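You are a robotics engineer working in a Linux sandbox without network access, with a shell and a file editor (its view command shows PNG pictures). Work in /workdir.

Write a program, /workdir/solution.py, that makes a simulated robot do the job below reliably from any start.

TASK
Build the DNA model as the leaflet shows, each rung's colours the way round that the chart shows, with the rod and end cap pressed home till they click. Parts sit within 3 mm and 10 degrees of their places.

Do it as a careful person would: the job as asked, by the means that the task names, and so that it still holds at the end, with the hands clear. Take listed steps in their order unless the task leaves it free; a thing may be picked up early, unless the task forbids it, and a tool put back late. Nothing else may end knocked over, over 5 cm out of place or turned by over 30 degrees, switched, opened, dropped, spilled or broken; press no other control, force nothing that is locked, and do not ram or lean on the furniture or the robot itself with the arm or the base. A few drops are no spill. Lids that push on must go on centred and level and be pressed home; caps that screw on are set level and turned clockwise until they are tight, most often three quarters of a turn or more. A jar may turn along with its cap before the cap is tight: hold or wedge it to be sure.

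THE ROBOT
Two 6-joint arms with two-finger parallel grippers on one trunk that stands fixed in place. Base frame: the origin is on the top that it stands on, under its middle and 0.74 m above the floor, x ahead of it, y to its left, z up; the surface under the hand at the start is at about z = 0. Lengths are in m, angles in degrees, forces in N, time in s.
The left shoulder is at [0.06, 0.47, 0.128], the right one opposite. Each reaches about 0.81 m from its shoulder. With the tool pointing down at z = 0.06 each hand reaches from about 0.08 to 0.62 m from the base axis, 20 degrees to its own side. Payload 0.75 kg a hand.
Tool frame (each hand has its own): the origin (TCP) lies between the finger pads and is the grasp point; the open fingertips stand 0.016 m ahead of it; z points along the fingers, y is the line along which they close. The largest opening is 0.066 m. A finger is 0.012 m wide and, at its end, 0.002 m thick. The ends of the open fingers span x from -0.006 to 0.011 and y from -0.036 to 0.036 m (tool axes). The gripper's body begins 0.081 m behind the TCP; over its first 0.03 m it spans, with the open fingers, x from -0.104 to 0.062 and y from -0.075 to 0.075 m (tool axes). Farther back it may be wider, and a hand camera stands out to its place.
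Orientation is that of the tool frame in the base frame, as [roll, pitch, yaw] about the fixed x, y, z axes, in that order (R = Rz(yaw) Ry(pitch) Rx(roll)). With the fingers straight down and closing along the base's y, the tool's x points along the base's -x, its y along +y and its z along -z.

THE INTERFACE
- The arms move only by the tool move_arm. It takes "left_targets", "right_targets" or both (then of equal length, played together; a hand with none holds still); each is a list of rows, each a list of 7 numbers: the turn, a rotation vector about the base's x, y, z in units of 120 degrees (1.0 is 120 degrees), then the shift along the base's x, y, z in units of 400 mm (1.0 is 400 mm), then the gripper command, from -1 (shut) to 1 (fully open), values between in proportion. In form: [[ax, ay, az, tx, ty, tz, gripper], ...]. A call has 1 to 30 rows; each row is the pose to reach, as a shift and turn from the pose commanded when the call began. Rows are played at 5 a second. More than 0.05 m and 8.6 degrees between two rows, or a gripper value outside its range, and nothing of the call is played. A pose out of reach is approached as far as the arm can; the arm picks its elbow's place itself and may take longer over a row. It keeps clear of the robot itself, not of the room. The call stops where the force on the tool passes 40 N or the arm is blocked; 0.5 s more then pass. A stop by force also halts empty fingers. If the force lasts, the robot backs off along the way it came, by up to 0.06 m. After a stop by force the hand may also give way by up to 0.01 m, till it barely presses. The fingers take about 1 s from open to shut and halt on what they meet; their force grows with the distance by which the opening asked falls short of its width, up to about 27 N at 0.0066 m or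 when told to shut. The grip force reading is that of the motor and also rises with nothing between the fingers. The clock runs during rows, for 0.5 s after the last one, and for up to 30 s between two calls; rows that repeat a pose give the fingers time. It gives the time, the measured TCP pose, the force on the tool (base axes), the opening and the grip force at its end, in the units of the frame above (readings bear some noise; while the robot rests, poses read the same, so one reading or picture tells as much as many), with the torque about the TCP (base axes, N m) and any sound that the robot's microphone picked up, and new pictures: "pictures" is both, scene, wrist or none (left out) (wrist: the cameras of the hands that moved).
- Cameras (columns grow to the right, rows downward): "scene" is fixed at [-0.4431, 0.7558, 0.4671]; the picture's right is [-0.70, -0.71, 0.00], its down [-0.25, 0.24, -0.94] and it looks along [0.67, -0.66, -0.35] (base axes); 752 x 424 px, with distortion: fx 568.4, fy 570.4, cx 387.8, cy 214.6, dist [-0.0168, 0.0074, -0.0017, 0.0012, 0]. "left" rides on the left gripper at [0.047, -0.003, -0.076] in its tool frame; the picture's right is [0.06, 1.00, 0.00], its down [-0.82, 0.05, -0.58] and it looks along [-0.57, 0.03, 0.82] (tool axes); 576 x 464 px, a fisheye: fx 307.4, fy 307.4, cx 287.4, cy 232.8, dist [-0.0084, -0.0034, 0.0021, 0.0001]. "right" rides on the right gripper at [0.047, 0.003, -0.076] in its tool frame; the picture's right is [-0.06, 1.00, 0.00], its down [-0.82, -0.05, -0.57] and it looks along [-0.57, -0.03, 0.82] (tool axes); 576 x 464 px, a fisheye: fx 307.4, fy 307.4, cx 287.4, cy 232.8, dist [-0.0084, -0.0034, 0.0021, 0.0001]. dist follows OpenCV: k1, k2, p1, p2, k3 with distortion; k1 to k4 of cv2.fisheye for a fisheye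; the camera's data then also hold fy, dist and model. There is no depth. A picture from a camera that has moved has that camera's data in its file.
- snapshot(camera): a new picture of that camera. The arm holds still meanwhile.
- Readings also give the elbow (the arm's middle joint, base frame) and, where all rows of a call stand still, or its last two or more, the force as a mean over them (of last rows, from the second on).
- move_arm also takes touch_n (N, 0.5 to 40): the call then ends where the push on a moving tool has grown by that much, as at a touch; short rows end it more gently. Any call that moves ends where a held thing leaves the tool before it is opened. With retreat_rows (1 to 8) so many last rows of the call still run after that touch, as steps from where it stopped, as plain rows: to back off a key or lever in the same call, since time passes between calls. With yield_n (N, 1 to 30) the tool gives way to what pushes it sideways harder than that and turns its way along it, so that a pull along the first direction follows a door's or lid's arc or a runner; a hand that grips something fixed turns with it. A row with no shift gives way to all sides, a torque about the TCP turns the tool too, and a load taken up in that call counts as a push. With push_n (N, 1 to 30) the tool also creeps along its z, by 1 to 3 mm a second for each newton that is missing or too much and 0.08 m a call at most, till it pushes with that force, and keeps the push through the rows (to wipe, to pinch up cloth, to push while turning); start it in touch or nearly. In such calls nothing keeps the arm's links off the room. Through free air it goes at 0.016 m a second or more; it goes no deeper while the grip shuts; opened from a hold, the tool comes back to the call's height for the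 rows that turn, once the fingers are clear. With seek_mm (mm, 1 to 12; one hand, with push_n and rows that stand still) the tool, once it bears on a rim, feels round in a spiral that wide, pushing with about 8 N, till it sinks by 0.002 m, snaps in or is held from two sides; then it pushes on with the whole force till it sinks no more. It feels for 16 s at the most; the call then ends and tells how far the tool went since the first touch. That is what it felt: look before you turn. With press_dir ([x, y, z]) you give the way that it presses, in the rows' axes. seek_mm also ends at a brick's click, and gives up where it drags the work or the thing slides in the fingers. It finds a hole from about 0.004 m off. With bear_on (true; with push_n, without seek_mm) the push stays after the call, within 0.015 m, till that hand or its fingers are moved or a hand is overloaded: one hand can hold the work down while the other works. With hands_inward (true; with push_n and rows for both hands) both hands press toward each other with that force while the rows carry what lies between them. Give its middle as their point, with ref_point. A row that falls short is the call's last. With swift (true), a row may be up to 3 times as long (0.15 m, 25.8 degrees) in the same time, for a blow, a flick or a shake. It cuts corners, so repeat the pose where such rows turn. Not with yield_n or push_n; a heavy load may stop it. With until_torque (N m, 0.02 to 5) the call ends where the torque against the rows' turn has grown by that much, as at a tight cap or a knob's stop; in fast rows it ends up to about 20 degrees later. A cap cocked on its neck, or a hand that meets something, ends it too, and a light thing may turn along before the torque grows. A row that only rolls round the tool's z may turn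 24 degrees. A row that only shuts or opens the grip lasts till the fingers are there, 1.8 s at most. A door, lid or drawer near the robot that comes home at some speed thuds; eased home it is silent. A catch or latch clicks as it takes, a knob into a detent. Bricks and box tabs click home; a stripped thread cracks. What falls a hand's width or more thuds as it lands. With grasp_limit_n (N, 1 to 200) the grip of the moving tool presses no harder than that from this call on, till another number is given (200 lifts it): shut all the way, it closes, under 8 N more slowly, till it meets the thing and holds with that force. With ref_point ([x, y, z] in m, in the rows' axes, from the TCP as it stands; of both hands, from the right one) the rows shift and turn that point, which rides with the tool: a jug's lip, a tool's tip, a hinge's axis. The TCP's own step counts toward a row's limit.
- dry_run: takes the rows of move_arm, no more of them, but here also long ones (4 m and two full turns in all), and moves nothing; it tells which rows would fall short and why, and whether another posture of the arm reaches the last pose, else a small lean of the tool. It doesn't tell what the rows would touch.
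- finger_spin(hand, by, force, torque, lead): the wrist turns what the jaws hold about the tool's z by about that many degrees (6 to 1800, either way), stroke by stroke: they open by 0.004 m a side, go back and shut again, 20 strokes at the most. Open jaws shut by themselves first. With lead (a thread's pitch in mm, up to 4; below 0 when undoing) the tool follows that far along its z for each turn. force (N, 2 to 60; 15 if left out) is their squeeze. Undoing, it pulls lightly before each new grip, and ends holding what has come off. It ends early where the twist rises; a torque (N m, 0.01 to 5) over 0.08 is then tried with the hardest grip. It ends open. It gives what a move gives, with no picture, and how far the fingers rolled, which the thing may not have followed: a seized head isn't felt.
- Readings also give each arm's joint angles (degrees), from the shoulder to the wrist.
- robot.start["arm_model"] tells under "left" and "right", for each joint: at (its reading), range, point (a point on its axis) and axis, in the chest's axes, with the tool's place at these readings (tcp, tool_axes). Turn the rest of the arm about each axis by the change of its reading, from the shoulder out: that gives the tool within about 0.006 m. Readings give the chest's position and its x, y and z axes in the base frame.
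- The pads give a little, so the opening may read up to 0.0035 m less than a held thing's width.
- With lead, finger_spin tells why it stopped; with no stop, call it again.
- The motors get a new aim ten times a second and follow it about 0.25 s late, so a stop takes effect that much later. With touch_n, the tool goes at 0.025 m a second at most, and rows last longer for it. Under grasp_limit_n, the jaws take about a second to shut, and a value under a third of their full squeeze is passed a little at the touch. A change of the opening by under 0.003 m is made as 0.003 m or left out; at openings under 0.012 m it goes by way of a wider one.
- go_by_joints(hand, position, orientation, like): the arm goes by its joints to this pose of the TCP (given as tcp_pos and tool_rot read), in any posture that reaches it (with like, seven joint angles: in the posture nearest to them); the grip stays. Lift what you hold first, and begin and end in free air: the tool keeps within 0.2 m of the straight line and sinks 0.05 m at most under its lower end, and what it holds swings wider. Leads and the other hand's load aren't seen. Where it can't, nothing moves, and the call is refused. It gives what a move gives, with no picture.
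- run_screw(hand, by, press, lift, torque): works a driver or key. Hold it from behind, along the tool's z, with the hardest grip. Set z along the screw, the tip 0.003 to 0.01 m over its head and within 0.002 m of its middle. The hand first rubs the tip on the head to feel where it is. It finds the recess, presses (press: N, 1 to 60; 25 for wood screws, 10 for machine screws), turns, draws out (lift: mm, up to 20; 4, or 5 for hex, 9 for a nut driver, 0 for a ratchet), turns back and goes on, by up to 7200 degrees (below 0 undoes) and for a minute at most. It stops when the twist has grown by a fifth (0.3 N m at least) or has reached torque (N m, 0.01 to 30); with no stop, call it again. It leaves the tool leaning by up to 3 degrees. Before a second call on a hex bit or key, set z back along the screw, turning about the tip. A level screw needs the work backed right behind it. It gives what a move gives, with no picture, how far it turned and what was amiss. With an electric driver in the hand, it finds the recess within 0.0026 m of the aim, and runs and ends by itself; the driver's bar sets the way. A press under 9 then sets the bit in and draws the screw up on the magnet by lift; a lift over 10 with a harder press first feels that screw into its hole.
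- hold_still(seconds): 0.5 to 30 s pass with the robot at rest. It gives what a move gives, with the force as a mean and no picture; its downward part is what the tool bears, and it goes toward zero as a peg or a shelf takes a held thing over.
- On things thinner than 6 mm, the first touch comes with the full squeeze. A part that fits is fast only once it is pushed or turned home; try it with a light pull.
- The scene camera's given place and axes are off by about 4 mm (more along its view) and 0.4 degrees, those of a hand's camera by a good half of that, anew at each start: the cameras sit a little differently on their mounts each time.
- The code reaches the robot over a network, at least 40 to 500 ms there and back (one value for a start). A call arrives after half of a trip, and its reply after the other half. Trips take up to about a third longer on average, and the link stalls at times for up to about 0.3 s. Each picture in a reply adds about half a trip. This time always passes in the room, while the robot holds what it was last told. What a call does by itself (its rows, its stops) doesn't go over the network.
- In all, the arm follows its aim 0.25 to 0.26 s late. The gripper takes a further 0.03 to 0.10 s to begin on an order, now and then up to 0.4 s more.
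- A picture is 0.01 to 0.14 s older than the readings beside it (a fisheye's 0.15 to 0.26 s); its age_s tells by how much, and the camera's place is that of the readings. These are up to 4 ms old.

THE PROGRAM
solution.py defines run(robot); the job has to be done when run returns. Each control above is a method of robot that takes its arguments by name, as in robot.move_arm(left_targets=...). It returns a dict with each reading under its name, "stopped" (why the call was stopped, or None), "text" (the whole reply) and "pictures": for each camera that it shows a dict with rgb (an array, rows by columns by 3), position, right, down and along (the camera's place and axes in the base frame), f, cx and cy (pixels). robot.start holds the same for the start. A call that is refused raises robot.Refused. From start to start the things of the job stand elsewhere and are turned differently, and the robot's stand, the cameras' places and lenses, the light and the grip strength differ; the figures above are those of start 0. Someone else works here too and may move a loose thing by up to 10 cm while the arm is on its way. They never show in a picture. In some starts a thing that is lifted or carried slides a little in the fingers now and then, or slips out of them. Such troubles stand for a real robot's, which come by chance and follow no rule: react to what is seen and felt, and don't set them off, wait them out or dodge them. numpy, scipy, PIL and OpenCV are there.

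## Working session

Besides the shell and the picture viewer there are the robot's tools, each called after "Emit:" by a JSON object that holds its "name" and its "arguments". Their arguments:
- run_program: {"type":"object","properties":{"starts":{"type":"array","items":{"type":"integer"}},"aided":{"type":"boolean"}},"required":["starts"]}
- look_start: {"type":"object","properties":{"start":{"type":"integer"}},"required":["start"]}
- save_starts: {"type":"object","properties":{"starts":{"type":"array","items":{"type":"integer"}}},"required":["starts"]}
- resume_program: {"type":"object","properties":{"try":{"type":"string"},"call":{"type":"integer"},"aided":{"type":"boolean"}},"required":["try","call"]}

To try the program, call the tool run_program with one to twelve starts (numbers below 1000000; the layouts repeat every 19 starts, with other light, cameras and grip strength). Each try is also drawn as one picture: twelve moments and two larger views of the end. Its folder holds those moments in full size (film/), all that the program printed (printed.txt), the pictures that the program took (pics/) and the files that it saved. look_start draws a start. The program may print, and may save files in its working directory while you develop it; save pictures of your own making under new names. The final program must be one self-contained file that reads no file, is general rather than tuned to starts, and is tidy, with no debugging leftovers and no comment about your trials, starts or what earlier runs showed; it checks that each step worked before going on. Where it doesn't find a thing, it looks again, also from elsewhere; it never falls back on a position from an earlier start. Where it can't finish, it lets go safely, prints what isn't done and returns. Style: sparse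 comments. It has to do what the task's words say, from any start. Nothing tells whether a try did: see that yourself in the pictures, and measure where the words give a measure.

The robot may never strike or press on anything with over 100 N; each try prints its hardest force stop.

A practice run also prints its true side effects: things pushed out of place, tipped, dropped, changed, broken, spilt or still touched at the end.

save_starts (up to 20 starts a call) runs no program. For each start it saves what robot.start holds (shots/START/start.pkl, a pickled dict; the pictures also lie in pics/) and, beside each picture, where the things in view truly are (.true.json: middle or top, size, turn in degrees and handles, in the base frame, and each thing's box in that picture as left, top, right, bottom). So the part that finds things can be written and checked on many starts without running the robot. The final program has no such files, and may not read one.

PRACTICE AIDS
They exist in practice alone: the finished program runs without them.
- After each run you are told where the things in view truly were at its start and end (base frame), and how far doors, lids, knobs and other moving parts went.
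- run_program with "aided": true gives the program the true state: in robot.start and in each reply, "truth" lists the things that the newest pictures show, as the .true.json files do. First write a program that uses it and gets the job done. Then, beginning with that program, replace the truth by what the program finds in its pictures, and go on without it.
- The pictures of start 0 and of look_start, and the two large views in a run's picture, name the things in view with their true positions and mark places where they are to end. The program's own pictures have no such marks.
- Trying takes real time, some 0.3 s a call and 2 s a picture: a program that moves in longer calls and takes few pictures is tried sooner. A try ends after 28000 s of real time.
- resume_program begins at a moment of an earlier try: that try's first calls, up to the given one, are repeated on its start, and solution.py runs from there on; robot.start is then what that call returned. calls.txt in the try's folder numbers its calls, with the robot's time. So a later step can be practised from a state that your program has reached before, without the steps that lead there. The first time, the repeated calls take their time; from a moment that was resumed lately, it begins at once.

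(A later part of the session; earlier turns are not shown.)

```bash
cd /workdir; cat src/h_task.py
```

```text
# ---------------------------------------------------------------- the job

# Places of the left tool for looking round: x, y, z, heading, pitch, camera up. The right one's are mirrored.
PARK = (.3, .42, .32, 0, 90, False)
SURVEY = [(.4, .42, .32, 0, 90, False), (.4, .2, .31, 0, 90, False), (.26, .16, .31, 0, 95, False),
          (.24, .42, .32, 0, 95, False), (.17, .25, .31, -20, 100, False), (.27, .07, .29, -70, 70, False),
          (.3, .04, .29, -100, 50, True), (.3, .04, .16, -100, 50, True), (.27, .06, .16, -25, 55, True),
          (.27, .06, .29, -25, 50, True)]
HOMEWARD = (.27, .12, .3, 0, 90, False)

STEPS = ([(kind, ON_FOOT[kind]) for kind in ('plate', 'rod', 'spacer')]
         + [(kind, turn(a * DEG) @ shift(z=FIRST_RUNG + k * RISE)) for k, (kind, a) in enumerate(CHART)]
         + [('cap', ON_FOOT['cap'])])

# How far a part may shift (mm) and turn (degrees) in the fingers.
IN_HAND = dict(red=(4, 1, 4, 1, 8, 4), yellow=(4, 1, 4, 1, 8, 4), spacer=(4, 1, 4, .5, 1, 1), cap=(4, 1, 4, .5, 1, 1),
               plate=(2, .2, 2, .2, 4, .2), rod=(2, 1, .5, 2, 8, 1))
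ON_ROD = np.r_[1 * MM, 1 * MM, 4 * MM, 2 * DEG, 2 * DEG, 10 * DEG]
IN_SLOT = np.r_[2 * MM, 1 * MM, 4 * MM, 4 * DEG, 6 * DEG, 1 * DEG]
# How else a part may have come to sit on the model.
AMISS = dict.fromkeys(PAIRS, [turn(s * a * DEG) for a in (12, 24, 36, 54, 72, 90) for s in (1, -1)]) | dict(
    plate=[shift(z=4 * MM) @ pose(rx(a * DEG)) @ shift(z=-4 * MM) for a in (7, -7)])
GUESSES = [np.zeros(3)] * 2 + [CIRCLE[6 * k % 16] * (1.2 + .15 * k) * MM for k in range(14)]
FINGERTIP = np.array([-2.7, 0, 16]) * MM
HOVER, STIR = 26 * MM, (1.5, 2.5, 3.5)


def station(arm, x, y, z, heading, pitch, camera_up):
    s = SIDES[arm.side]
    return hand(heading * s * DEG, pitch * DEG, (x, y * s, z), camera_up)


def mouth(kind, seat):
    """How far above its seat a part first meets the model, and how far above that it is clear of it."""
    return dict(plate=21 * MM, rod=30 * MM).get(kind, ROD_TOP) - seat[2, 3], HOVER + 18 * MM * (kind == 'rod')


class Job:
    def __init__(self, robot):
        self.robot, self.arms, self.room = robot, [Arm(robot, side) for side in SIDES], Room()
        self.lean, self.searches, self.unpressed = np.zeros(3), 0, False
        self.aim = self.seat = self.placed = None

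    @property
    def foot(self):
        return self.room.model[0]

    def survey(self):
        """Looks over the table with both hands, calibrates them by what they see, and maps the things."""
        room, views = Room(), []
        for arm in self.arms:
            inward = .2 * (shoulder(arm.side) - arm.T[:3, 3])
            arm.glide(shift(*inward[:2], .32 - arm.T[2, 3]) @ arm.T, 30 * MM)
        for arm in self.arms:
            arm.swing(ik(arm.side, station(arm, *PARK)))
        for arm in self.arms:
            for place in SURVEY + [HOMEWARD, PARK]:
                arm.swing(ik(arm.side, station(arm, *place)))
                views += [arm.look()] if place in SURVEY else []
            find_mount(views[-len(SURVEY):][:5])
        room.things = calibrate_roughly(views)
        room.find_ground(views)
        for arm in self.arms:
            arm.wall = room.wall
        room.things = [t for t in room.things if room.table[cell(t.p)]]
        for kind in ('foot', 'holder'):
            room.locate(kind, views)
        calibrate_finely(views, room.things)
        for view in views:
            view.prepare()
            room.update(view)
        self.room = room

    def search(self):
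        """Looks over the table again with the empty hands, each time from other places."""
        room, views = self.room, []
        self.searches += 1
        aside = shift(*CIRCLE[5 * self.searches % 16] * .03 + (0, 0, .02))
        for arm in (arm for arm in self.arms if not arm.held):
            arm.width = OPEN
            for T in Space(room).usable(arm, [aside @ station(arm, *place) for place in SURVEY[:6]]):
                self.travel(arm, T)
                views.append(arm.look())
        room.locate('foot', views)
        if len(room.model) < 3:
            room.locate('holder', views)
        for view in views:
            room.update(view)
        print('  SEARCH', sorted((t.kind, *t.p[:2].round(2).tolist()) for t in room.of(*LOOSE))) #dbg

    def park(self, arm):
        place = station(arm, *PARK)
        if arm.held:
            place = max((pose(rz(a) @ arm.T[:3, :3], place[:3, 3]) for a in np.arange(0, 360, 15) * DEG),
                        key=lambda T: min(arm.leeway(ik(arm.side, T)), .2) - .1 * span(ik(arm.side, T), arm.q))
        if norm((arm.T - place)[:3, 3]) > .03:
            self.follow(arm, place)

    def travel(self, arm, goal):
        for other in self.arms:
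            if other is not arm:
                self.park(other)
        self.follow(arm, goal)

    def follow(self, arm, goal):
        way = Space(self.room, [arm.held]).route(arm, goal)
        if span(arm.q, way[0]) > 1 * MM:
            arm.glide(fk(arm.side, way[0]), 25 * MM)
        for q in way[1:]:
            arm.swing(q)
        if span(way[-1], ik(arm.side, goal)) > 1 * MM:
            arm.glide(goal, 25 * MM)

    def examine(self, part):
        """Looks at a fallen part from several sides to find how it rests."""
        space, views = Space(self.room), []
        poses = [hand(heading * DEG, pitch * DEG, part.middle) @ shift(z=-back * MM)
                 for pitch, back in ((112, 75), (50, 75), (90, 140)) for heading in (0, 180, 90, 270)]
        arm = max(self.arms, key=lambda arm: len(space.usable(arm, poses)))
        arm.width = OPEN
        for T in space.usable(arm, poses)[:4]:
            with suppress(Trouble):
                self.travel(arm, T)
                views.append(arm.look())
                self.room.update(views[-1])
                show(views[-1], part, 0, 0, part.T) #dbg
            if part not in self.room.things:
                return
        part.fallen = False
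        if not settle(views, part, self.room.things):
            self.room.things.remove(part)

    def inspect(self, arm, part, grip):
        """Looks at a part from close by. Tells whether it lies as the plan assumed."""
        room, assumed = self.room, part.T
        arm.width = OPEN
        self.travel(arm, part.T @ grip.T @ BACK)
        view = arm.look()
        room.update(view)
        if part not in room.things:
            return False
        if not room.confirm(view, part):
            raise Trouble('it is not where it was')
        if part.kind == 'spacer' and tilt(part.T) < 50 * DEG and not find_teeth(view, part, room.things):
            raise Trouble('its teeth do not show')
        far, turned = apart(assumed, part.T)
        return far < 15 * MM and turned < 8 * DEG

    @staticmethod
    def close_on(arm, part, grip):
        tool = part.T @ grip.T
        arm.width, arm.pinch = grip.gape, grip
        for _ in range(3):
            free = arm.creep(tool, tool[:3, 2], (16, 9, 4, 0))
            if not free or apart(arm.T, tool)[0] < 2.5 * MM:
                break
        if free:
            arm.grip(0)
        print('   opening', arm.opening, (untwist(inv(grip.T) @ inv(part.T) @ arm.T) / np.r_[[MM] * 3, [DEG] * 3]).round(1)) #dbg
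        if not grip.fits(arm.opening):
            arm.let_go()
            arm.glide(tool @ BACK)
            raise Trouble('the grip missed')
        x, _, z, _, pivot, _ = untwist(inv(arm.T) @ tool)
        part.T = arm.T @ twist((x, 0, z, 0, pivot, 0)) @ inv(grip.T)
        arm.take(part)

    def pick(self, arm, part, grip):
        self.close_on(arm, part, grip)
        if part in self.room.stored:
            self.room.stored.remove(part)
            arm.glide(raised(arm.T, 45 * MM), 5 * MM)

    def lay(self, arm, place):
        part, tool = arm.held, place @ inv(arm.hold)
        self.travel(arm, raised(tool, 30 * MM))
        arm.creep(tool, DOWN, (14, 6, 0))
        arm.let_go()
        part.T, part.laid = on_table(part.T @ shift(*MIDDLE)), place[:3, 2]
        part.fallen = tilt(place) > 1 * DEG or arm.pinch in TURNING.get(part.kind, ())
        arm.glide(arm.T @ BACK)

    def tool_at(self, arm, seat, height):
        """The tool's pose with its part at some height over the seat, following the rod's lean."""
        return shift(*self.lean * (seat[2, 3] + height) / ROD_TOP) @ raised(self.foot.T @ seat, height) @ inv(arm.hold)

    def see_model(self, view):
        put(self.room.model, on_table(self.foot.T))
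        return self.room.refit(view, self.room.model, STANDING, .3)

    def take_aim(self, arm, over):
        """Looks from behind and beside a pose over the model, and finds the foot or the rod's top. Gives the view."""
        room, back, aside = self.room, -unit(over[:3, 0] * (1, 1, 0)), over[:3, 1]
        if aside @ (self.foot.p - over[:3, 3]) < -.02:
            aside = -aside
        poses = [shift(*b * back + a * aside) @ over for b in (.04, .018) for a in (.028, -.028)]
        for T in Space(room, [arm.held]).usable(arm, poses)[:2]:
            self.travel(arm, T)
            view = arm.look()
            lean = find_top(view, self.foot.p + (0, 0, ROD_TOP), [arm.held] if arm.held else []) if len(room.model) > 2 else None
            self.lean = np.zeros(3) if lean is None else lean
            if lean is not None or self.see_model(view):
                return view
        raise Trouble('the model is not where it was')

    def see_hold(self, arm, view):
        """Finds the part in the fingers. Tells whether it is still held well enough to be fitted."""
        part = arm.held
        frame = pose(part.T[:3, :3] @ rz(np.arctan2(*arm.pinch.T[1::-1, 1]) - np.pi / 2), move(arm.T, PINCH))
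        spread = np.repeat((MM, DEG), 3) * IN_HAND[part.kind]
        seen = self.room.refit(view, [part], spread, reaches=(12, 8, 5, 3, 2), frame=frame)
        arm.take(part)
        slid = untwist(inv(arm.hold @ arm.pinch.T @ shift(*PINCH)) @ shift(*PINCH))
        print('   HOLD', part.kind, seen, (slid / np.r_[[MM] * 3, [DEG] * 3]).round(1)) #dbg
        return part.kind not in LOOSE or seen and norm(slid[:3]) < 5.5 * MM and abs(slid[4]) < 8 * DEG

    @staticmethod
    def sink(arm, target, slack, radii):
        """Lowers a part to a pose, stirring it in ever wider circles if it catches. Tells whether it got there."""
        arm.glide(target, 2.5 * MM, free=False)
        for radius in radii:
            if (arm.T - target)[2, 3] > slack:
                print('   stir', radius, ((arm.T - target)[:3, 3] / MM).round(1)) #dbg
                arm.play([ik(arm.side, shift(*p) @ target) for p in CIRCLE * radius * MM], free=False)
        print('   SINK', arm.held.kind, ((arm.T - target)[:3, 3] / MM).round(1)) #dbg
        return (arm.T - target)[2, 3] < slack

    def enter(self, arm, seat):
        """Sets a part on its opening, and lifts it off again to try anew, till it sinks in."""
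        kind = arm.held.kind
        (top, hover), depth = mouth(kind, seat), (9 if kind in LOOSE else 6) * MM
        for guess in GUESSES:
            if not self.see_hold(arm, self.take_aim(arm, self.tool_at(arm, seat, top + hover))):
                arm.pinch = copy(arm.pinch)
                return False
            rim = shift(*guess) @ self.tool_at(arm, seat, top)
            free = arm.creep(rim, DOWN, [left for left in (hover / MM - 3, 30, 21, 12, 7, 3.5) if left < hover / MM - 2])
            if free and self.sink(arm, raised(rim, -depth), depth / 2, () if kind in LOOSE else STIR) or arm.clicked:
                return True
            early = (arm.T - rim)[2, 3]
            if kind not in LOOSE and early > 3 * MM:
                print('   EARLY', early) #dbg
                arm.hold = arm.hold @ shift(z=-early)
            arm.glide(raised(arm.T, hover + 5 * MM), 8 * MM)
        raise Trouble('it does not go in')

    def lower(self, arm, seat):
        """Brings a part down to its seat, and presses it home if it is one that clicks."""
        kind, height = arm.held.kind, (arm.held.T - self.foot.T @ seat)[2, 3]
        for left in np.linspace(height, 8 * MM, int(height / .07) + 2)[1:] if height > 14 * MM else ():
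            if arm.glide(self.tool_at(arm, seat, left), 6 * MM)[2] < -12 * MM:
                return
        self.sink(arm, self.tool_at(arm, seat, -2 * MM), 4 * MM, STIR if kind == 'plate' else ())
        if kind in CLICKING and not arm.clicked:
            arm.press(PINCH, 24, (10 if kind == 'rod' else 3) * MM)

    def release(self, arm, seat):
        self.placed = arm, arm.held, seat
        with suppress(Trouble):
            self.lower(arm, seat)
        arm.let_go()
        arm.glide(arm.T @ BACK)

    def see_seat(self, view, part, due):
        """Finds a part that has been let go on the model. Tells whether it is there."""
        others, trials = [t for t in self.room.things if t is not part], []
        for way in [UPRIGHT] + AMISS.get(part.kind, []):
            part.T = due @ way
            share, _ = fit([view], [part], others, IN_SLOT if part.kind == 'plate' else ON_ROD)
            trials.append((view.mismatch(others + [part], due[:3, 3], .06), part.T))
            show(view, part, share, _, due) #dbg
            if share > .6 and part.kind in PAIRS:
                break
        mismatch, part.T = min(trials, key=lambda trial: trial[0])
        print('   THERE', part.kind, round(mismatch, 3), round(view.mismatch(others, due[:3, 3], .06), 3)) #dbg
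        return mismatch < view.mismatch(others, due[:3, 3], .06)

    def verify(self, arm, part, seat):
        """Accepts the part that was let go on the model if it is in its seat, and else takes it again."""
        room, stand = self.room, self.foot.T @ seat @ arm.pinch.T @ BACK
        if apart(arm.T, stand)[0] > .03:
            self.travel(arm, stand)
        view = arm.look()
        if not self.see_model(view):
            raise Trouble('the model is not where it was')
        due = self.foot.T @ seat
        if not self.see_seat(view, part, due) and not (part.kind in CLICKING and arm.clicked):
            self.placed = None
            room.things.remove(part)
            raise Trouble('it is not on the model')
        if part.kind == 'spacer':
            find_teeth(view, part, room.things)
        off = untwist(inv(due) @ part.T)
        print('   CHECK', part.kind, (off / np.r_[[MM] * 3, [DEG] * 3]).round(1), arm.clicked) #dbg
        down = abs(off[2]) < 2.4 * MM and np.abs(off[4:]).max() < 15 * DEG
        if part.kind in CLICKING or down and abs(off[4]) < 8 * DEG and abs(off[5]) < (5 if part.kind in PAIRS else 8) * DEG:
            part.T, self.placed = due, None
            self.unpressed = part.kind in CLICKING and not arm.clicked
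            room.model.append(part)
            return
        self.close_on(arm, part, arm.pinch)
        if part.kind != 'plate' and not down:
            with suppress(Trouble):
                arm.glide(raised(arm.T, 3 * MM))
                arm.glide(self.tool_at(arm, seat, 7 * MM))
        self.release(arm, seat)

    def push_home(self, part):
        """Presses on a part's top with the shut fingers till it clicks."""
        space, top = Space(self.room), move(part.T, (0, 0, part.shape[-1][1][2]))
        ways = [(arm, hand(heading * DEG, pitch * DEG, top) @ shift(*-FINGERTIP))
                for arm in self.arms for heading in range(0, 360, 15) for pitch in (85, 70, 55)]
        arm, T = max(ways, key=lambda way: space.ease(way[0], raised(way[1], 5 * MM), 0, HOVER) - way[1][2, 2] * 5 * DEG)
        arm.width, arm.clicked = 0, False
        for _ in range(3):
            if part.kind == 'rod':
                self.take_aim(arm, raised(T, HOVER))
            else:
                self.travel(arm, raised(T, HOVER))
            arm.creep(shift(*self.lean) @ T, DOWN, (HOVER / MM - 3, 13, 8, 4, 1))
            arm.press(FINGERTIP, 33, 9 * MM)
            arm.glide(raised(arm.T, HOVER + 5 * MM), 8 * MM)
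            if arm.clicked:
                self.unpressed = False
                return
        raise Trouble('it does not click')

    def advance(self, kind, seat):
        """Makes the next move towards a step."""
        if not self.room.things:
            self.survey()
        if not self.room.model:
            raise Trouble('the foot is not in sight')
        if self.unpressed:
            return self.push_home(self.room.model[-1])
        if self.placed:
            return self.verify(*self.placed)
        for part in self.room.of(*LOOSE):
            if part.fallen and part in self.room.things and not any(arm.held for arm in self.arms):
                self.examine(part)
        part, arm, grip, part.T, place, last = plan(self.room, self.arms, kind, self.foot.T @ seat, sum(mouth(kind, seat)))
        print('  move', kind, arm.side, grip.name, part.p.round(3), place[:3, 3].round(3), last) #dbg
        if not arm.held:
            self.aim = arm, part.T @ grip.T
            if not self.inspect(arm, part, grip):
                return
            self.pick(arm, part, grip)
        self.aim = arm, place @ grip.T
        if not last:
            return self.lay(arm, place)
        self.seat, arm.clicked = pose(rz(yaw(inv(self.foot.T) @ place)), seat[:3, 3]), False
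        if self.enter(arm, self.seat):
            self.release(arm, self.seat)

    def recover(self):
        """After a failed move: shuns its posture, feels what the hands still hold, and looks round."""
        if self.aim:
            arm, T = self.aim
            arm.shunned.append(ik(arm.side, T))
        self.aim, reply = None, self.robot.hold_still(seconds=1)
        for arm in self.arms:
            arm.note(reply)
            if arm.held and not arm.pinch.fits(arm.opening):
                print('  LOST', arm.held.kind, arm.held.p.round(3), arm.opening) #dbg
                part, arm.held = arm.held, None
                if self.seat is not None and norm(part.p[:2] - (self.foot.T @ self.seat)[:2, 3]) < 15 * MM:
                    self.placed, part.T = (arm, part, self.seat), self.foot.T @ self.seat
                else:
                    self.room.things.remove(part)
        if self.room.things:
            self.search()
        for part in self.room.about():
            part.fallen |= part.askew

    def step(self, kind, seat):
        count, trouble, self.seat = max(len(self.room.model), 1), None, None
        for _ in range(24):
            try:
                if trouble:
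                    self.recover()
                trouble = None
                self.advance(kind, seat)
            except Trouble as error:
                trouble = error
                print('  TROUBLE', kind, error) #dbg
                note_trouble(kind, error) #dbg
            if len(self.room.model) > count and not self.unpressed:
                for arm in self.arms:
                    arm.shunned = []
                return
        raise trouble or Trouble('it does not stay in place')

    def withdraw(self):
        """Lays down what the hands still hold, and takes them clear."""
        for arm in self.arms:
            with suppress(Trouble):
                if arm.held and not self.placed:
                    way = set_down(self.room, Space(self.room, [arm.held]), arm.held, in_hand(arm))
                    if way:
                        self.lay(arm, way[-1])
            with suppress(Trouble):
                if arm.held:
                    height = move(arm.held.T, points_of(arm.held.kind))[:, 2].min()
                    arm.creep(raised(arm.T, -height), DOWN, np.arange(height / MM, 0, -5))
            with suppress(Trouble):
                if arm.held:
                    arm.let_go()
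                    arm.glide(arm.T @ BACK)
        for arm in self.arms:
            with suppress(Trouble):
                self.park(arm)

    def build(self):
        if not self.room.things: self.survey() #dbg
        for k, (kind, seat) in enumerate(STEPS):
            if k < len(self.room.model) - 1: continue #dbg
            checkpoint(self) #dbg
            try:
                self.step(kind, seat)
            except Trouble as error:
                left = [f'{kind} rung' if kind in PAIRS else kind for kind, _ in STEPS[k:]]
                print(f'Stopped at the {left[0]}: {error}. Not fitted: {", ".join(left)}.')
                break
        self.withdraw()
        checkpoint(self) #dbg


def run(robot):
    Job(robot).build()
```

```bash
cd /workdir; cat src/a_geom.py src/b_parts.py; cat dev/tail.py
```

```text
"""Builds the DNA model: name plate, rod, spacer, twelve rungs and end cap."""
from contextlib import suppress
from copy import copy
from itertools import islice

import cv2
import numpy as np
from scipy import ndimage
from scipy.spatial.transform import Rotation

MM, DEG = 1e-3, np.pi / 180
SIDES, DOWN = {'left': 1, 'right': -1}, np.array([0, 0, -1])
CIRCLE = np.array([(np.cos(a), np.sin(a), 0) for a in np.arange(16) * np.pi / 8])


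class Trouble(Exception):
    """A step did not work."""


# ---------------------------------------------------------------- poses and kinematics

def rx(a):
    c, s = np.cos(a), np.sin(a)
    return np.array([[1, 0, 0], [0, c, -s], [0, s, c]])


def ry(a):
    c, s = np.cos(a), np.sin(a)
    return np.array([[c, 0, s], [0, 1, 0], [-s, 0, c]])


def rz(a):
    c, s = np.cos(a), np.sin(a)
    return np.array([[c, -s, 0], [s, c, 0], [0, 0, 1]])


def pose(R=np.eye(3), p=(0, 0, 0)):
    T = np.eye(4)
    T[:3, :3], T[:3, 3] = R, p
    return T


def shift(x=0., y=0., z=0.):
    return pose(p=(x, y, z))


def turn(a):
    return pose(rz(a))


def inv(T):
    return pose(T[:3, :3].T, -T[:3, :3].T @ T[:3, 3])


def twist(x):
    return pose(cv2.Rodrigues(np.array(x[3:], float))[0], x[:3])


def untwist(T):
    return np.r_[T[:3, 3], Rotation.from_matrix(T[:3, :3]).as_rotvec()]


def move(T, P):
    return np.asarray(P) @ T[:3, :3].T + T[:3, 3]


def norm(v):
    return np.linalg.norm(v, axis=-1)


def unit(v):
    return v / np.maximum(norm(v), 1e-12)[..., None]


def wrap(a, period=2 * np.pi):
    return (a + period / 2) % period - period / 2


def yaw(T):
    return np.arctan2(T[1, 0], T[0, 0])


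def tilt(T):
    return np.arccos(np.clip(T[2, 2], -1, 1))


def on_table(T):
    return pose(rz(yaw(T)), T[:3, 3] * (1, 1, 0))


def apart(A, B):
    return norm(A[:3, 3] - B[:3, 3]), np.arccos(np.clip(((A[:3, :3] * B[:3, :3]).sum() - 1) / 2, -1, 1))


def between(A, B, f):
    R = Rotation.from_rotvec(untwist(B @ inv(A))[3:] * f).as_matrix()
    return pose(R @ A[:3, :3], A[:3, 3] + f * (B[:3, 3] - A[:3, 3]))


def hand(heading, pitch, p, camera_up=True):
    """Tool pose that points along the heading and so far below level, closing level."""
    R = rz(heading) @ ry(pitch + np.pi / 2)
    return pose(R @ rz(np.pi) if camera_up else R, p)


UPPER_ARM, FOREARM, WRIST = np.array([.05955, 0, .3]), .3, .1997
Q_LOW = np.array([-170, -95, 20, -170, 12, -171]) * DEG
Q_HIGH = np.array([170, 67, 164, 170, 122, 171]) * DEG


def shoulder(side):
    return np.array([.06, .47 * SIDES[side], .128])


def chain(side, q):
    """Joint places, joint axes and tool pose."""
    R1 = rz(q[0])
    R2 = R1 @ ry(q[1])
    R3 = R2 @ ry(q[2])
    R5 = R3 @ rz(q[3]) @ ry(q[4])
    top = shoulder(side)
    elbow = top + R2 @ UPPER_ARM
    wrist = elbow + R3[:, 2] * FOREARM
    places = np.array([top, top, elbow, wrist, wrist, wrist])
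    axes = np.array([R1[:, 2], R2[:, 1], R3[:, 1], R3[:, 2], R5[:, 1], R5[:, 2]])
    return places, axes, pose(R5 @ rz(q[5]), wrist + R5[:, 2] * WRIST)


def fk(side, q):
    return chain(side, q)[2]


def ik(side, T):
    """Elbow-up joint angles; a pose beyond reach gives a stretched elbow."""
    w = T[:3, 3] - T[:3, 2] * WRIST - shoulder(side)
    upper, crank = norm(UPPER_ARM), np.arctan2(UPPER_ARM[0], UPPER_ARM[2])
    bend = np.arccos(np.clip((w @ w - upper ** 2 - FOREARM ** 2) / (2 * upper * FOREARM), -1, 1))
    q0, q2 = np.arctan2(w[1], w[0]), bend + crank
    q1 = np.arctan2(norm(w[:2]), w[2]) - np.arctan2(FOREARM * np.sin(bend), upper + FOREARM * np.cos(bend)) - crank
    M = (rz(q0) @ ry(q1 + q2)).T @ T[:3, :3]
    return np.array([q0, q1, q2, np.arctan2(M[1, 2], M[0, 2]), np.arccos(np.clip(M[2, 2], -1, 1)),
                     np.arctan2(M[2, 1], -M[2, 0])])


def from_base(q):
    """How much nearer to its own arm's base the robot lets the hand come."""
    corners = [(0, .025, 0), (0, -.025, 0), (0, .05, -.09), (0, -.05, -.09), (-.09, 0, -.14)]
    w = move(fk('left', q), corners) - shoulder('left')
    return norm(np.c_[w[:, :2], np.maximum(w[:, 2], 0)]).min() - .13


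def gravity(side, q):
    """Rough torque of the arm's own weight on each joint."""
    places, axes, T = chain(side, q)
    centres = np.array([(places[1] + places[2]) / 2, (places[2] + places[3]) / 2, move(T, (-.01, 0, -.12))])
    weights = np.array([8., 7, 8]) * (np.arange(3) >= np.array([0, 0, 1, 2, 2, 2])[:, None])
    arm = weights @ centres - weights.sum(1)[:, None] * places
    return axes[:, 1] * arm[:, 0] - axes[:, 0] * arm[:, 1]


class Geometry:
    """Where tool and camera truly are for given readings: joint offsets, sag and the camera's mount."""

    def __init__(self, side, mount):
        self.side, self.nominal = side, mount
        self.guess = np.r_[[0] * 6, 0, .05 * DEG, .25 * DEG, .5 * DEG, [0] * 6]
        self.spread = np.r_[np.array([1, 1, 1, 3, 2, 3, .1, .2, .5, .6]) * DEG, 2 * MM, 2 * MM, 4 * MM, [.3 * DEG] * 3]
        self.x = self.guess.copy()

    def error(self, q, x):
        return x[:6] + np.r_[0, x[6:10], 0] * gravity(self.side, q)

    def true(self, q):
        return q + self.error(q, self.x)

    def read(self, q):
        return q - self.error(q - self.x[:6], self.x)

    def mount(self):
        return self.nominal @ twist(self.x[10:])

    def camera(self, q, change=0):
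        x = self.x + change
        return fk(self.side, q + self.error(q, x)) @ self.nominal @ twist(x[10:])


# ---------------------------------------------------------------- the parts

# The chart, lowest rung first: its kind, and where its red or yellow end points on the foot.
CHART = [('red', 0), ('red', 216), ('yellow', 72), ('yellow', 288), ('yellow', 324), ('red', 180),
         ('yellow', 216), ('red', 72), ('red', 108), ('yellow', 144), ('yellow', 0), ('red', 36)]
PAIRS = {'red': 'green', 'yellow': 'blue'}
LOOSE = dict(red=6, yellow=6, spacer=1, cap=1)

# Colours relative to the table's.
TINT = dict(red=(.88, .24, .25), green=(.22, .58, .33), blue=(.22, .36, .95), yellow=(1.08, .87, .15),
            hub=(.62, .64, .78), hole=(.1, .1, .12), white=(1.1, 1.1, 1.2), dark=(.26, .27, .32),
            foot=(.32, .46, .63), orange=(1.1, .5, .18), steel=(.75, .77, .9), wood=(.85, .62, .42),
            slab=(.6, .43, .28), brass=(.9, .72, .3), card=(1.1, 1.1, 1.25), shade=(.17, .18, .21), bore=(.33, .12, .04))


def solids(*items):
    """Boxes (two corners), upright cylinders (radius, bottom, top) and balls (centre, radius), given in mm."""
    return [(form, np.array(size) * MM, tint) for form, size, tint in items]


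def rung_shape(kind):
    shape = solids(('cylinder', (14, 0, 16), 'hub'), ('cylinder', (5.3, -.01, 16.01), 'hole'))
    for s, tint in ((1, kind), (-1, PAIRS[kind])):
        lo, hi = sorted((s * 11, s * 44))
        shape += solids(('box', (lo, -8.8, 1, hi, 8.8, 13.3), tint), ('ball', (s * 50, 0, 8, 8), 'white'),
                        ('ball', (s * 47.55, s * 15.5, 16, 6.9), 'dark'))
    return shape


SHAPES = dict(
    red=rung_shape('red'), yellow=rung_shape('yellow'),
    foot=solids(('box', (-75.3, -55.3, 0, 75.3, 55.3, 8), 'foot'), ('cylinder', (30, 8, 17.6), 'foot'),
                ('cylinder', (14, 17.6, 28), 'foot'), ('cylinder', (4.5, 12, 28.01), 'hole'),
                ('box', (-39, -51.7, 8, 39, -41.5, 19.3), 'foot'), ('box', (-36, -48.8, 19.3, 36, -44.3, 19.31), 'hole')),
    spacer=solids(('cylinder', (5.3, -.01, 16.01), 'hole'), ('cylinder', (14, 0, 16), 'dark')),
    cap=solids(('cylinder', (5, -.01, 12), 'bore'), ('cylinder', (11.9, 0, 18), 'orange'),
               ('cylinder', (11, 18, 20.3), 'orange'), ('cylinder', (8.8, 20.3, 21.9), 'orange')),
    holder=solids(('box', (-75, -30, 0, 75, 30, 5), 'slab'), ('box', (-70, -25, 5, 70, 25, 26.3), 'wood'),
                  ('box', (-65, -4, 26.3, 9, 4, 34), 'wood')),
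    plate=solids(('box', (-35, -1.5, 0, 35, 1.5, 34), 'card')),
    rod=solids(('cylinder', (3.9, 1, 18), 'brass'), ('cylinder', (5, 18, 243), 'steel')))
TEETH = solids(*[('box', (s * 10 - h, -h, 16, s * 10 + h, h, top), tint) for s in (1, -1)
                 for h, top, tint in ((2.7, 18.2, 'shade'), (1.4, 20, 'dark'))])
TEETH_TURN, GROOVE = 126 * DEG, solids(('box', (-13.8, -2.5, 16, 13.8, 2.5, 16.02), 'shade'))
ROUND, CLICKING = ('spacer', 'cap', 'rod'), ('rod', 'cap')
IN_HOLDER = dict(plate=shift(-28 * MM, 0, 26 * MM), rod=shift(45 * MM, 0, 8 * MM))
ON_FOOT = dict(plate=shift(0, -46.5 * MM, 11 * MM), rod=shift(z=12 * MM), spacer=turn(-36 * DEG) @ shift(z=30 * MM),
               cap=shift(z=243 * MM))
FIRST_RUNG, RISE, ROD_TOP = 46 * MM, 16 * MM, 255 * MM

# The ways a loose part can rest. A rung that is let go while it leans on one end or edge settles upright.
MIDDLE, UPRIGHT = np.array([0, 0, 9 * MM]), np.eye(4)
LYING, OVERTURNED = (shift(z=13 * MM) @ pose(R) @ shift(*-MIDDLE) for R in (ry(np.pi / 2), rx(np.pi)))
ON_EDGE = [shift(z=15.3 * MM) @ pose(ry(s * 8.4 * DEG) @ rx(s * 87 * DEG)) @ shift(*-MIDDLE) for s in (1, -1)]
LEANING = ([shift(z=18 * MM) @ pose(rx(s * 42 * DEG)) @ shift(*-MIDDLE) for s in (1, -1)]
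           + [shift(s * .05, 0, .008) @ pose(ry(s * 50 * DEG)) @ shift(-s * .05, 0, -.008) for s in (1, -1)])


class Thing:
    """A thing and its pose. Of a fallen one only the place is known, and perhaps which way its top was laid."""

    def __init__(self, kind, T):
        self.kind, self.T, self.shape = kind, T, SHAPES[kind]
        self.fallen, self.laid = False, np.zeros(3)

    @property
    def p(self):
        return self.T[:3, 3]

    @property
    def middle(self):
        return move(self.T, MIDDLE)

    @property
    def askew(self):
        return tilt(self.T) > 3 * DEG or self.p[2] > 4 * MM

    def move_to(self, T):
        """Takes a new pose, in which a round part keeps its spin to the nearest 15 degrees."""
        spin = round(yaw(inv(T) @ self.T) / (15 * DEG)) * 15 * DEG
        self.T = T @ turn(spin) if self.kind in ROUND else T

    def marks(self):
        """Rings of points within a loose part, each with its colour."""
        ends = [(self.kind, 28), (PAIRS[self.kind], -28)] if self.kind in PAIRS else [(self.shape[-1][2], 0)]
        return [(tint, move(self.T, (x * MM, 0, 2 * MM) + MIDDLE) + 6 * MM * CIRCLE) for tint, x in ends]

    def overlaps(self, other):
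        """Whether both claim the same patch of colour."""
        return other.kind == self.kind and any(norm(P[0] - Q[0]) < 16 * MM for (_, P), (_, Q) in zip(self.marks(), other.marks()))


def hit(form, size, eye, rays, up):
    """Distance along each ray to a solid, and how much the face that it meets is lit from above."""
    with np.errstate(all='ignore'):
        if form == 'ball':
            w = eye - size[:3]
            b = rays @ w
            near = -b - np.sqrt(b * b - w @ w + size[3] ** 2)
            return np.where(near > 0, near, np.inf), np.full(len(rays), .6)
        facing = -np.sign(rays) * up
        if form == 'box':
            a, b = (size[:3] - eye) / rays, (size[3:] - eye) / rays
            enter = np.minimum(a, b)
            near, far, lit = enter.max(1), np.maximum(a, b).min(1), facing[range(len(rays)), enter.argmax(1)]
        else:
            A, B = (rays[:, :2] ** 2).sum(1), rays[:, :2] @ eye[:2]
            root = np.sqrt(B * B - A * (eye[:2] @ eye[:2] - size[0] ** 2))
            a, b = (size[1] - eye[2]) / rays[:, 2], (size[2] - eye[2]) / rays[:, 2]
            near = np.maximum((-B - root) / A, np.minimum(a, b))
            far = np.minimum((-B + root) / A, np.maximum(a, b))
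            lit = np.where(near == np.minimum(a, b), facing[:, 2], (eye + near[:, None] * rays)[:, :2] @ up[:2] / size[0])
        return np.where((near <= far) & (near > 0), near, np.inf), np.maximum(lit, 0)


def cast(things, eye, rays):
    """Depth and expected colour along rays from one point."""
    depth, colour = np.full(len(rays), np.inf), np.ones((len(rays), 3))
    for thing in things:
        w = thing.p - eye
        some = np.flatnonzero(w @ w - (rays @ w) ** 2 < (.25 if thing.kind == 'rod' else .1) ** 2)
        if not len(some):
            continue
        own_eye, own_rays = -w @ thing.T[:3, :3], rays[some] @ thing.T[:3, :3]
        for form, size, tint in thing.shape:
            t, lit = hit(form, size, own_eye, own_rays, thing.T[2, :3])
            front = t < depth[some]
            depth[some[front]] = t[front]
            colour[some[front]] = np.array(TINT[tint]) * (1 if thing.kind == 'cap' else .6 + .4 * lit[front, None])
    return depth, colour


def outline(shape, eye):
    """Points on the edges of a shape as seen from the eye, with their directions."""
    points, ways = [], []
    X, Y, Z = np.eye(3)

    def line(a, b, upright=False):
        length = norm(b - a) / MM
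        n = int(np.clip(length / 2.5, 3, 90 if upright else 36)) if length > 1 else 0
        points.append(a + (b - a) * ((np.arange(n) + 1) / (n + 1))[:, None])
        ways.append(np.tile(unit(b - a), (n, 1)))

    def ring(centre, u, v, radius, n):
        a = np.arange(n)[:, None] * 2 * np.pi / n
        points.append(centre + radius * (u * np.cos(a) + v * np.sin(a)))
        ways.append(v * np.cos(a) - u * np.sin(a))

    for form, size, tint in shape:
        if tint == 'white':
            continue
        if form == 'ball':
            w = eye - size[:3]
            k, u = size[3] ** 2 / (w @ w), unit(np.cross(w, (.1, .2, 1)))
            ring(size[:3] + k * w, u, unit(np.cross(w, u)), size[3] * np.sqrt(1 - k), 20)
        elif form == 'cylinder':
            for z in size[1:]:
                ring(z * Z, X, Y, size[0], 20 if size[0] < 8 * MM else 36)
            for s in (1, -1):
                a = np.arctan2(eye[1], eye[0]) + s * np.arccos(min(1, size[0] / norm(eye[:2])))
                p = size[0] * (X * np.cos(a) + Y * np.sin(a))
                line(p + size[1] * Z, p + size[2] * Z, True)
        else:
            corners = size.reshape(2, 3)
            for i, j, k in np.ndindex(3, 2, 2):
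                a = corners[np.roll((0, j, k), i), range(3)]
                if tint != 'hole' or a[2] == size[5]:
                    line(a, a + np.eye(3)[i] * (size[i + 3] - size[i]))
    return np.vstack(points), np.vstack(ways)


import pickle as _pk, io as _io, traceback as _tb
np.set_printoptions(suppress=True, linewidth=200)
import builtins as _b
_LOG = []
def print(*a):
    if not _LOG: _LOG.append(open('log.txt', 'w'))
    _b.print(*a, file=_LOG[0], flush=True)
class _Rec:
    def __init__(s, robot):
        s._r, s.start, s.Refused, s.n, s.last = robot, robot.start, robot.Refused, 0, robot.start
        s.truth = robot.start.get('truth', []); s._f = open('rec.pkl', 'wb'); _pk.dump(('start', {}, robot.start), s._f)
    def __getattr__(s, name):
        def call(**kw):
            r = getattr(s._r, name)(**kw); s.n += 1
            if 'time' in r: s.last = r
            if 'truth' in r and r.get('pictures'): s.truth = r['truth']
            _pk.dump((name, kw, r), s._f); s._f.flush()
            extra = [k for k in r if k not in _KNOWN and not k.startswith(('left', 'right'))]
            if extra: print('   REPLY', s.n, {k: r[k] for k in extra})
            return r
        return call
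_KNOWN = ('head pan, tilt', 'hardest press of base, trunk or arm so far', 'stops so far', 'stopped', 'text', 'time', 'chest position', 'chest axes', 'truth', 'pictures', 'taken')
_J = {}
class _Un(_pk.Unpickler):
    def find_class(s, m, n): return globals()[n] if n in ('Job', 'Arm', 'Room', 'Thing', 'Geometry', 'Grip') else super().find_class(m, n)
def _plain(o, seen):
    if type(o).__name__ in ('Job', 'Arm', 'Room', 'Thing', 'Geometry', 'Grip'):
        if id(o) not in seen:
            seen[id(o)] = d = {'__c': type(o).__name__}
            d.update({k: _plain(v, seen) for k, v in o.__dict__.items() if k not in ('robot', 'shape')})
        return seen[id(o)]
    if isinstance(o, (list, tuple)): return type(o)(_plain(v, seen) for v in o)
    return o
def _live(o, seen, robot=None):
    if isinstance(o, dict) and '__c' in o:
        if id(o) not in seen:
            seen[id(o)] = x = object.__new__(globals()[o['__c']])
            x.__dict__.update({k: _live(v, seen, robot) for k, v in o.items() if k != '__c'})
            if o['__c'] == 'Thing': x.shape = SHAPES[x.kind]
            if o['__c'] in ('Arm', 'Job'): x.robot = robot
            for k, v in dict(Thing=dict(fallen=False, laid=np.zeros(3)), Arm=dict(shunned=[], wall=-.65), Job=dict(searches=0, aim=None, placed=None, seat=None, unpressed=False)).get(o['__c'], {}).items(): x.__dict__.setdefault(k, v)
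        return seen[id(o)]
    if isinstance(o, (list, tuple)): return type(o)(_live(v, seen, robot) for v in o)
    return o
class _Stop(BaseException): pass
def _tower():
    tr = getattr(_J['robot'], 'truth', [])
    f = [t for t in tr if 'foot' in t['name']]
    if not f: return ''
    f = f[0]; c = np.array(f['centre'])
    on = sorted([t for t in tr if t is not f and norm(np.array(t['centre'][:2]) - c[:2]) < .05 and t['centre'][2] > .02], key=lambda t: t['centre'][2])
    return 'foot %s %d | ' % (f['centre'][:2], f['yaw']) + ' '.join('%s:z%d,a%d,t%d,d%d' % (t['name'][:3], t['foot_top_z'][0] * 1000 + .5, (t['yaw'] - f['yaw']) % 360, t['tilt'], norm(np.array(t['centre'][:2]) - c[:2]) * 1000 + .5) for t in on)
def checkpoint(job):
    robot, k = _J['robot'], len(job.room.model) - 1
    _pk.dump((_plain(job, {}), k, robot.n), open('ck%02d.pkl' % k, 'wb'))
    print('TRUE', _tower())
    print('STEP', k, (STEPS + [('done',)])[k][0], 'after call', robot.n, 't %.0f' % robot.last['time'])
    if k >= STOP: raise _Stop()
def note_trouble(kind, error):
    _J.setdefault('troubles', []).append('%d:%s:%s' % (_J['robot'].n, kind, str(error)[:70]))
    print('TRUE', _tower())
    if len(_J['troubles']) > 7: raise _Stop()
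def show(v, thing, share, count, before, S=2):
    job, n = _J['job'], _J['robot'].n
    d = untwist(inv(before) @ thing.T) / np.r_[[MM] * 3, [DEG] * 3]
    print('  ', n, 'fit', thing.kind, 'share %.2f' % share, count, d.round(1))
    things, tag = job.room.things, 'v'
    _pk.dump((_plain(job, {}), before, [a.geometry for a in job.arms].index(v.geometry), v.opening), open('st%03d_%s.pkl' % (n, tag), 'wb')) if STATES else 0
    im = cv2.resize(np.ascontiguousarray(v.rgb[:, :, ::-1]).astype(np.uint8), None, fx=S, fy=S, interpolation=cv2.INTER_CUBIC)
    for t in things:
        if norm(t.p - v.eye) > .42: continue
        W = move(t.T, outline(t.shape, move(inv(t.T), v.eye))[0])
        ok = cast(things, v.eye, unit(W - v.eye))[0] > norm(W - v.eye) - .0012
        for u in np.clip(v.project(W[ok]), -9, 999): cv2.circle(im, tuple(np.round((u + .5) * S - .5).astype(int).tolist()), 1, (255, 0, 255), -1)
    cv2.imwrite('ov%03d_%s.jpg' % (n, tag), im)
def run(robot):
    robot = _Rec(robot)
    try:
        if RESUME:
            d, _, robot.n = _pk.load(open(RESUME, 'rb'))
            job = _live(d, {}, robot)
        else: job = Job(robot)
        _J['job'], _J['robot'] = job, robot
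        job.build()
    except _Stop: pass
    except Exception as e:
        print(_tb.format_exc()); _b.print('FAILED', repr(e), [f.name for f in _tb.extract_tb(e.__traceback__)][1:])
    _b.print(len(job.room.model) - 1, 'steps;', _J.get('troubles', ''))
    print('END', _tower())
```

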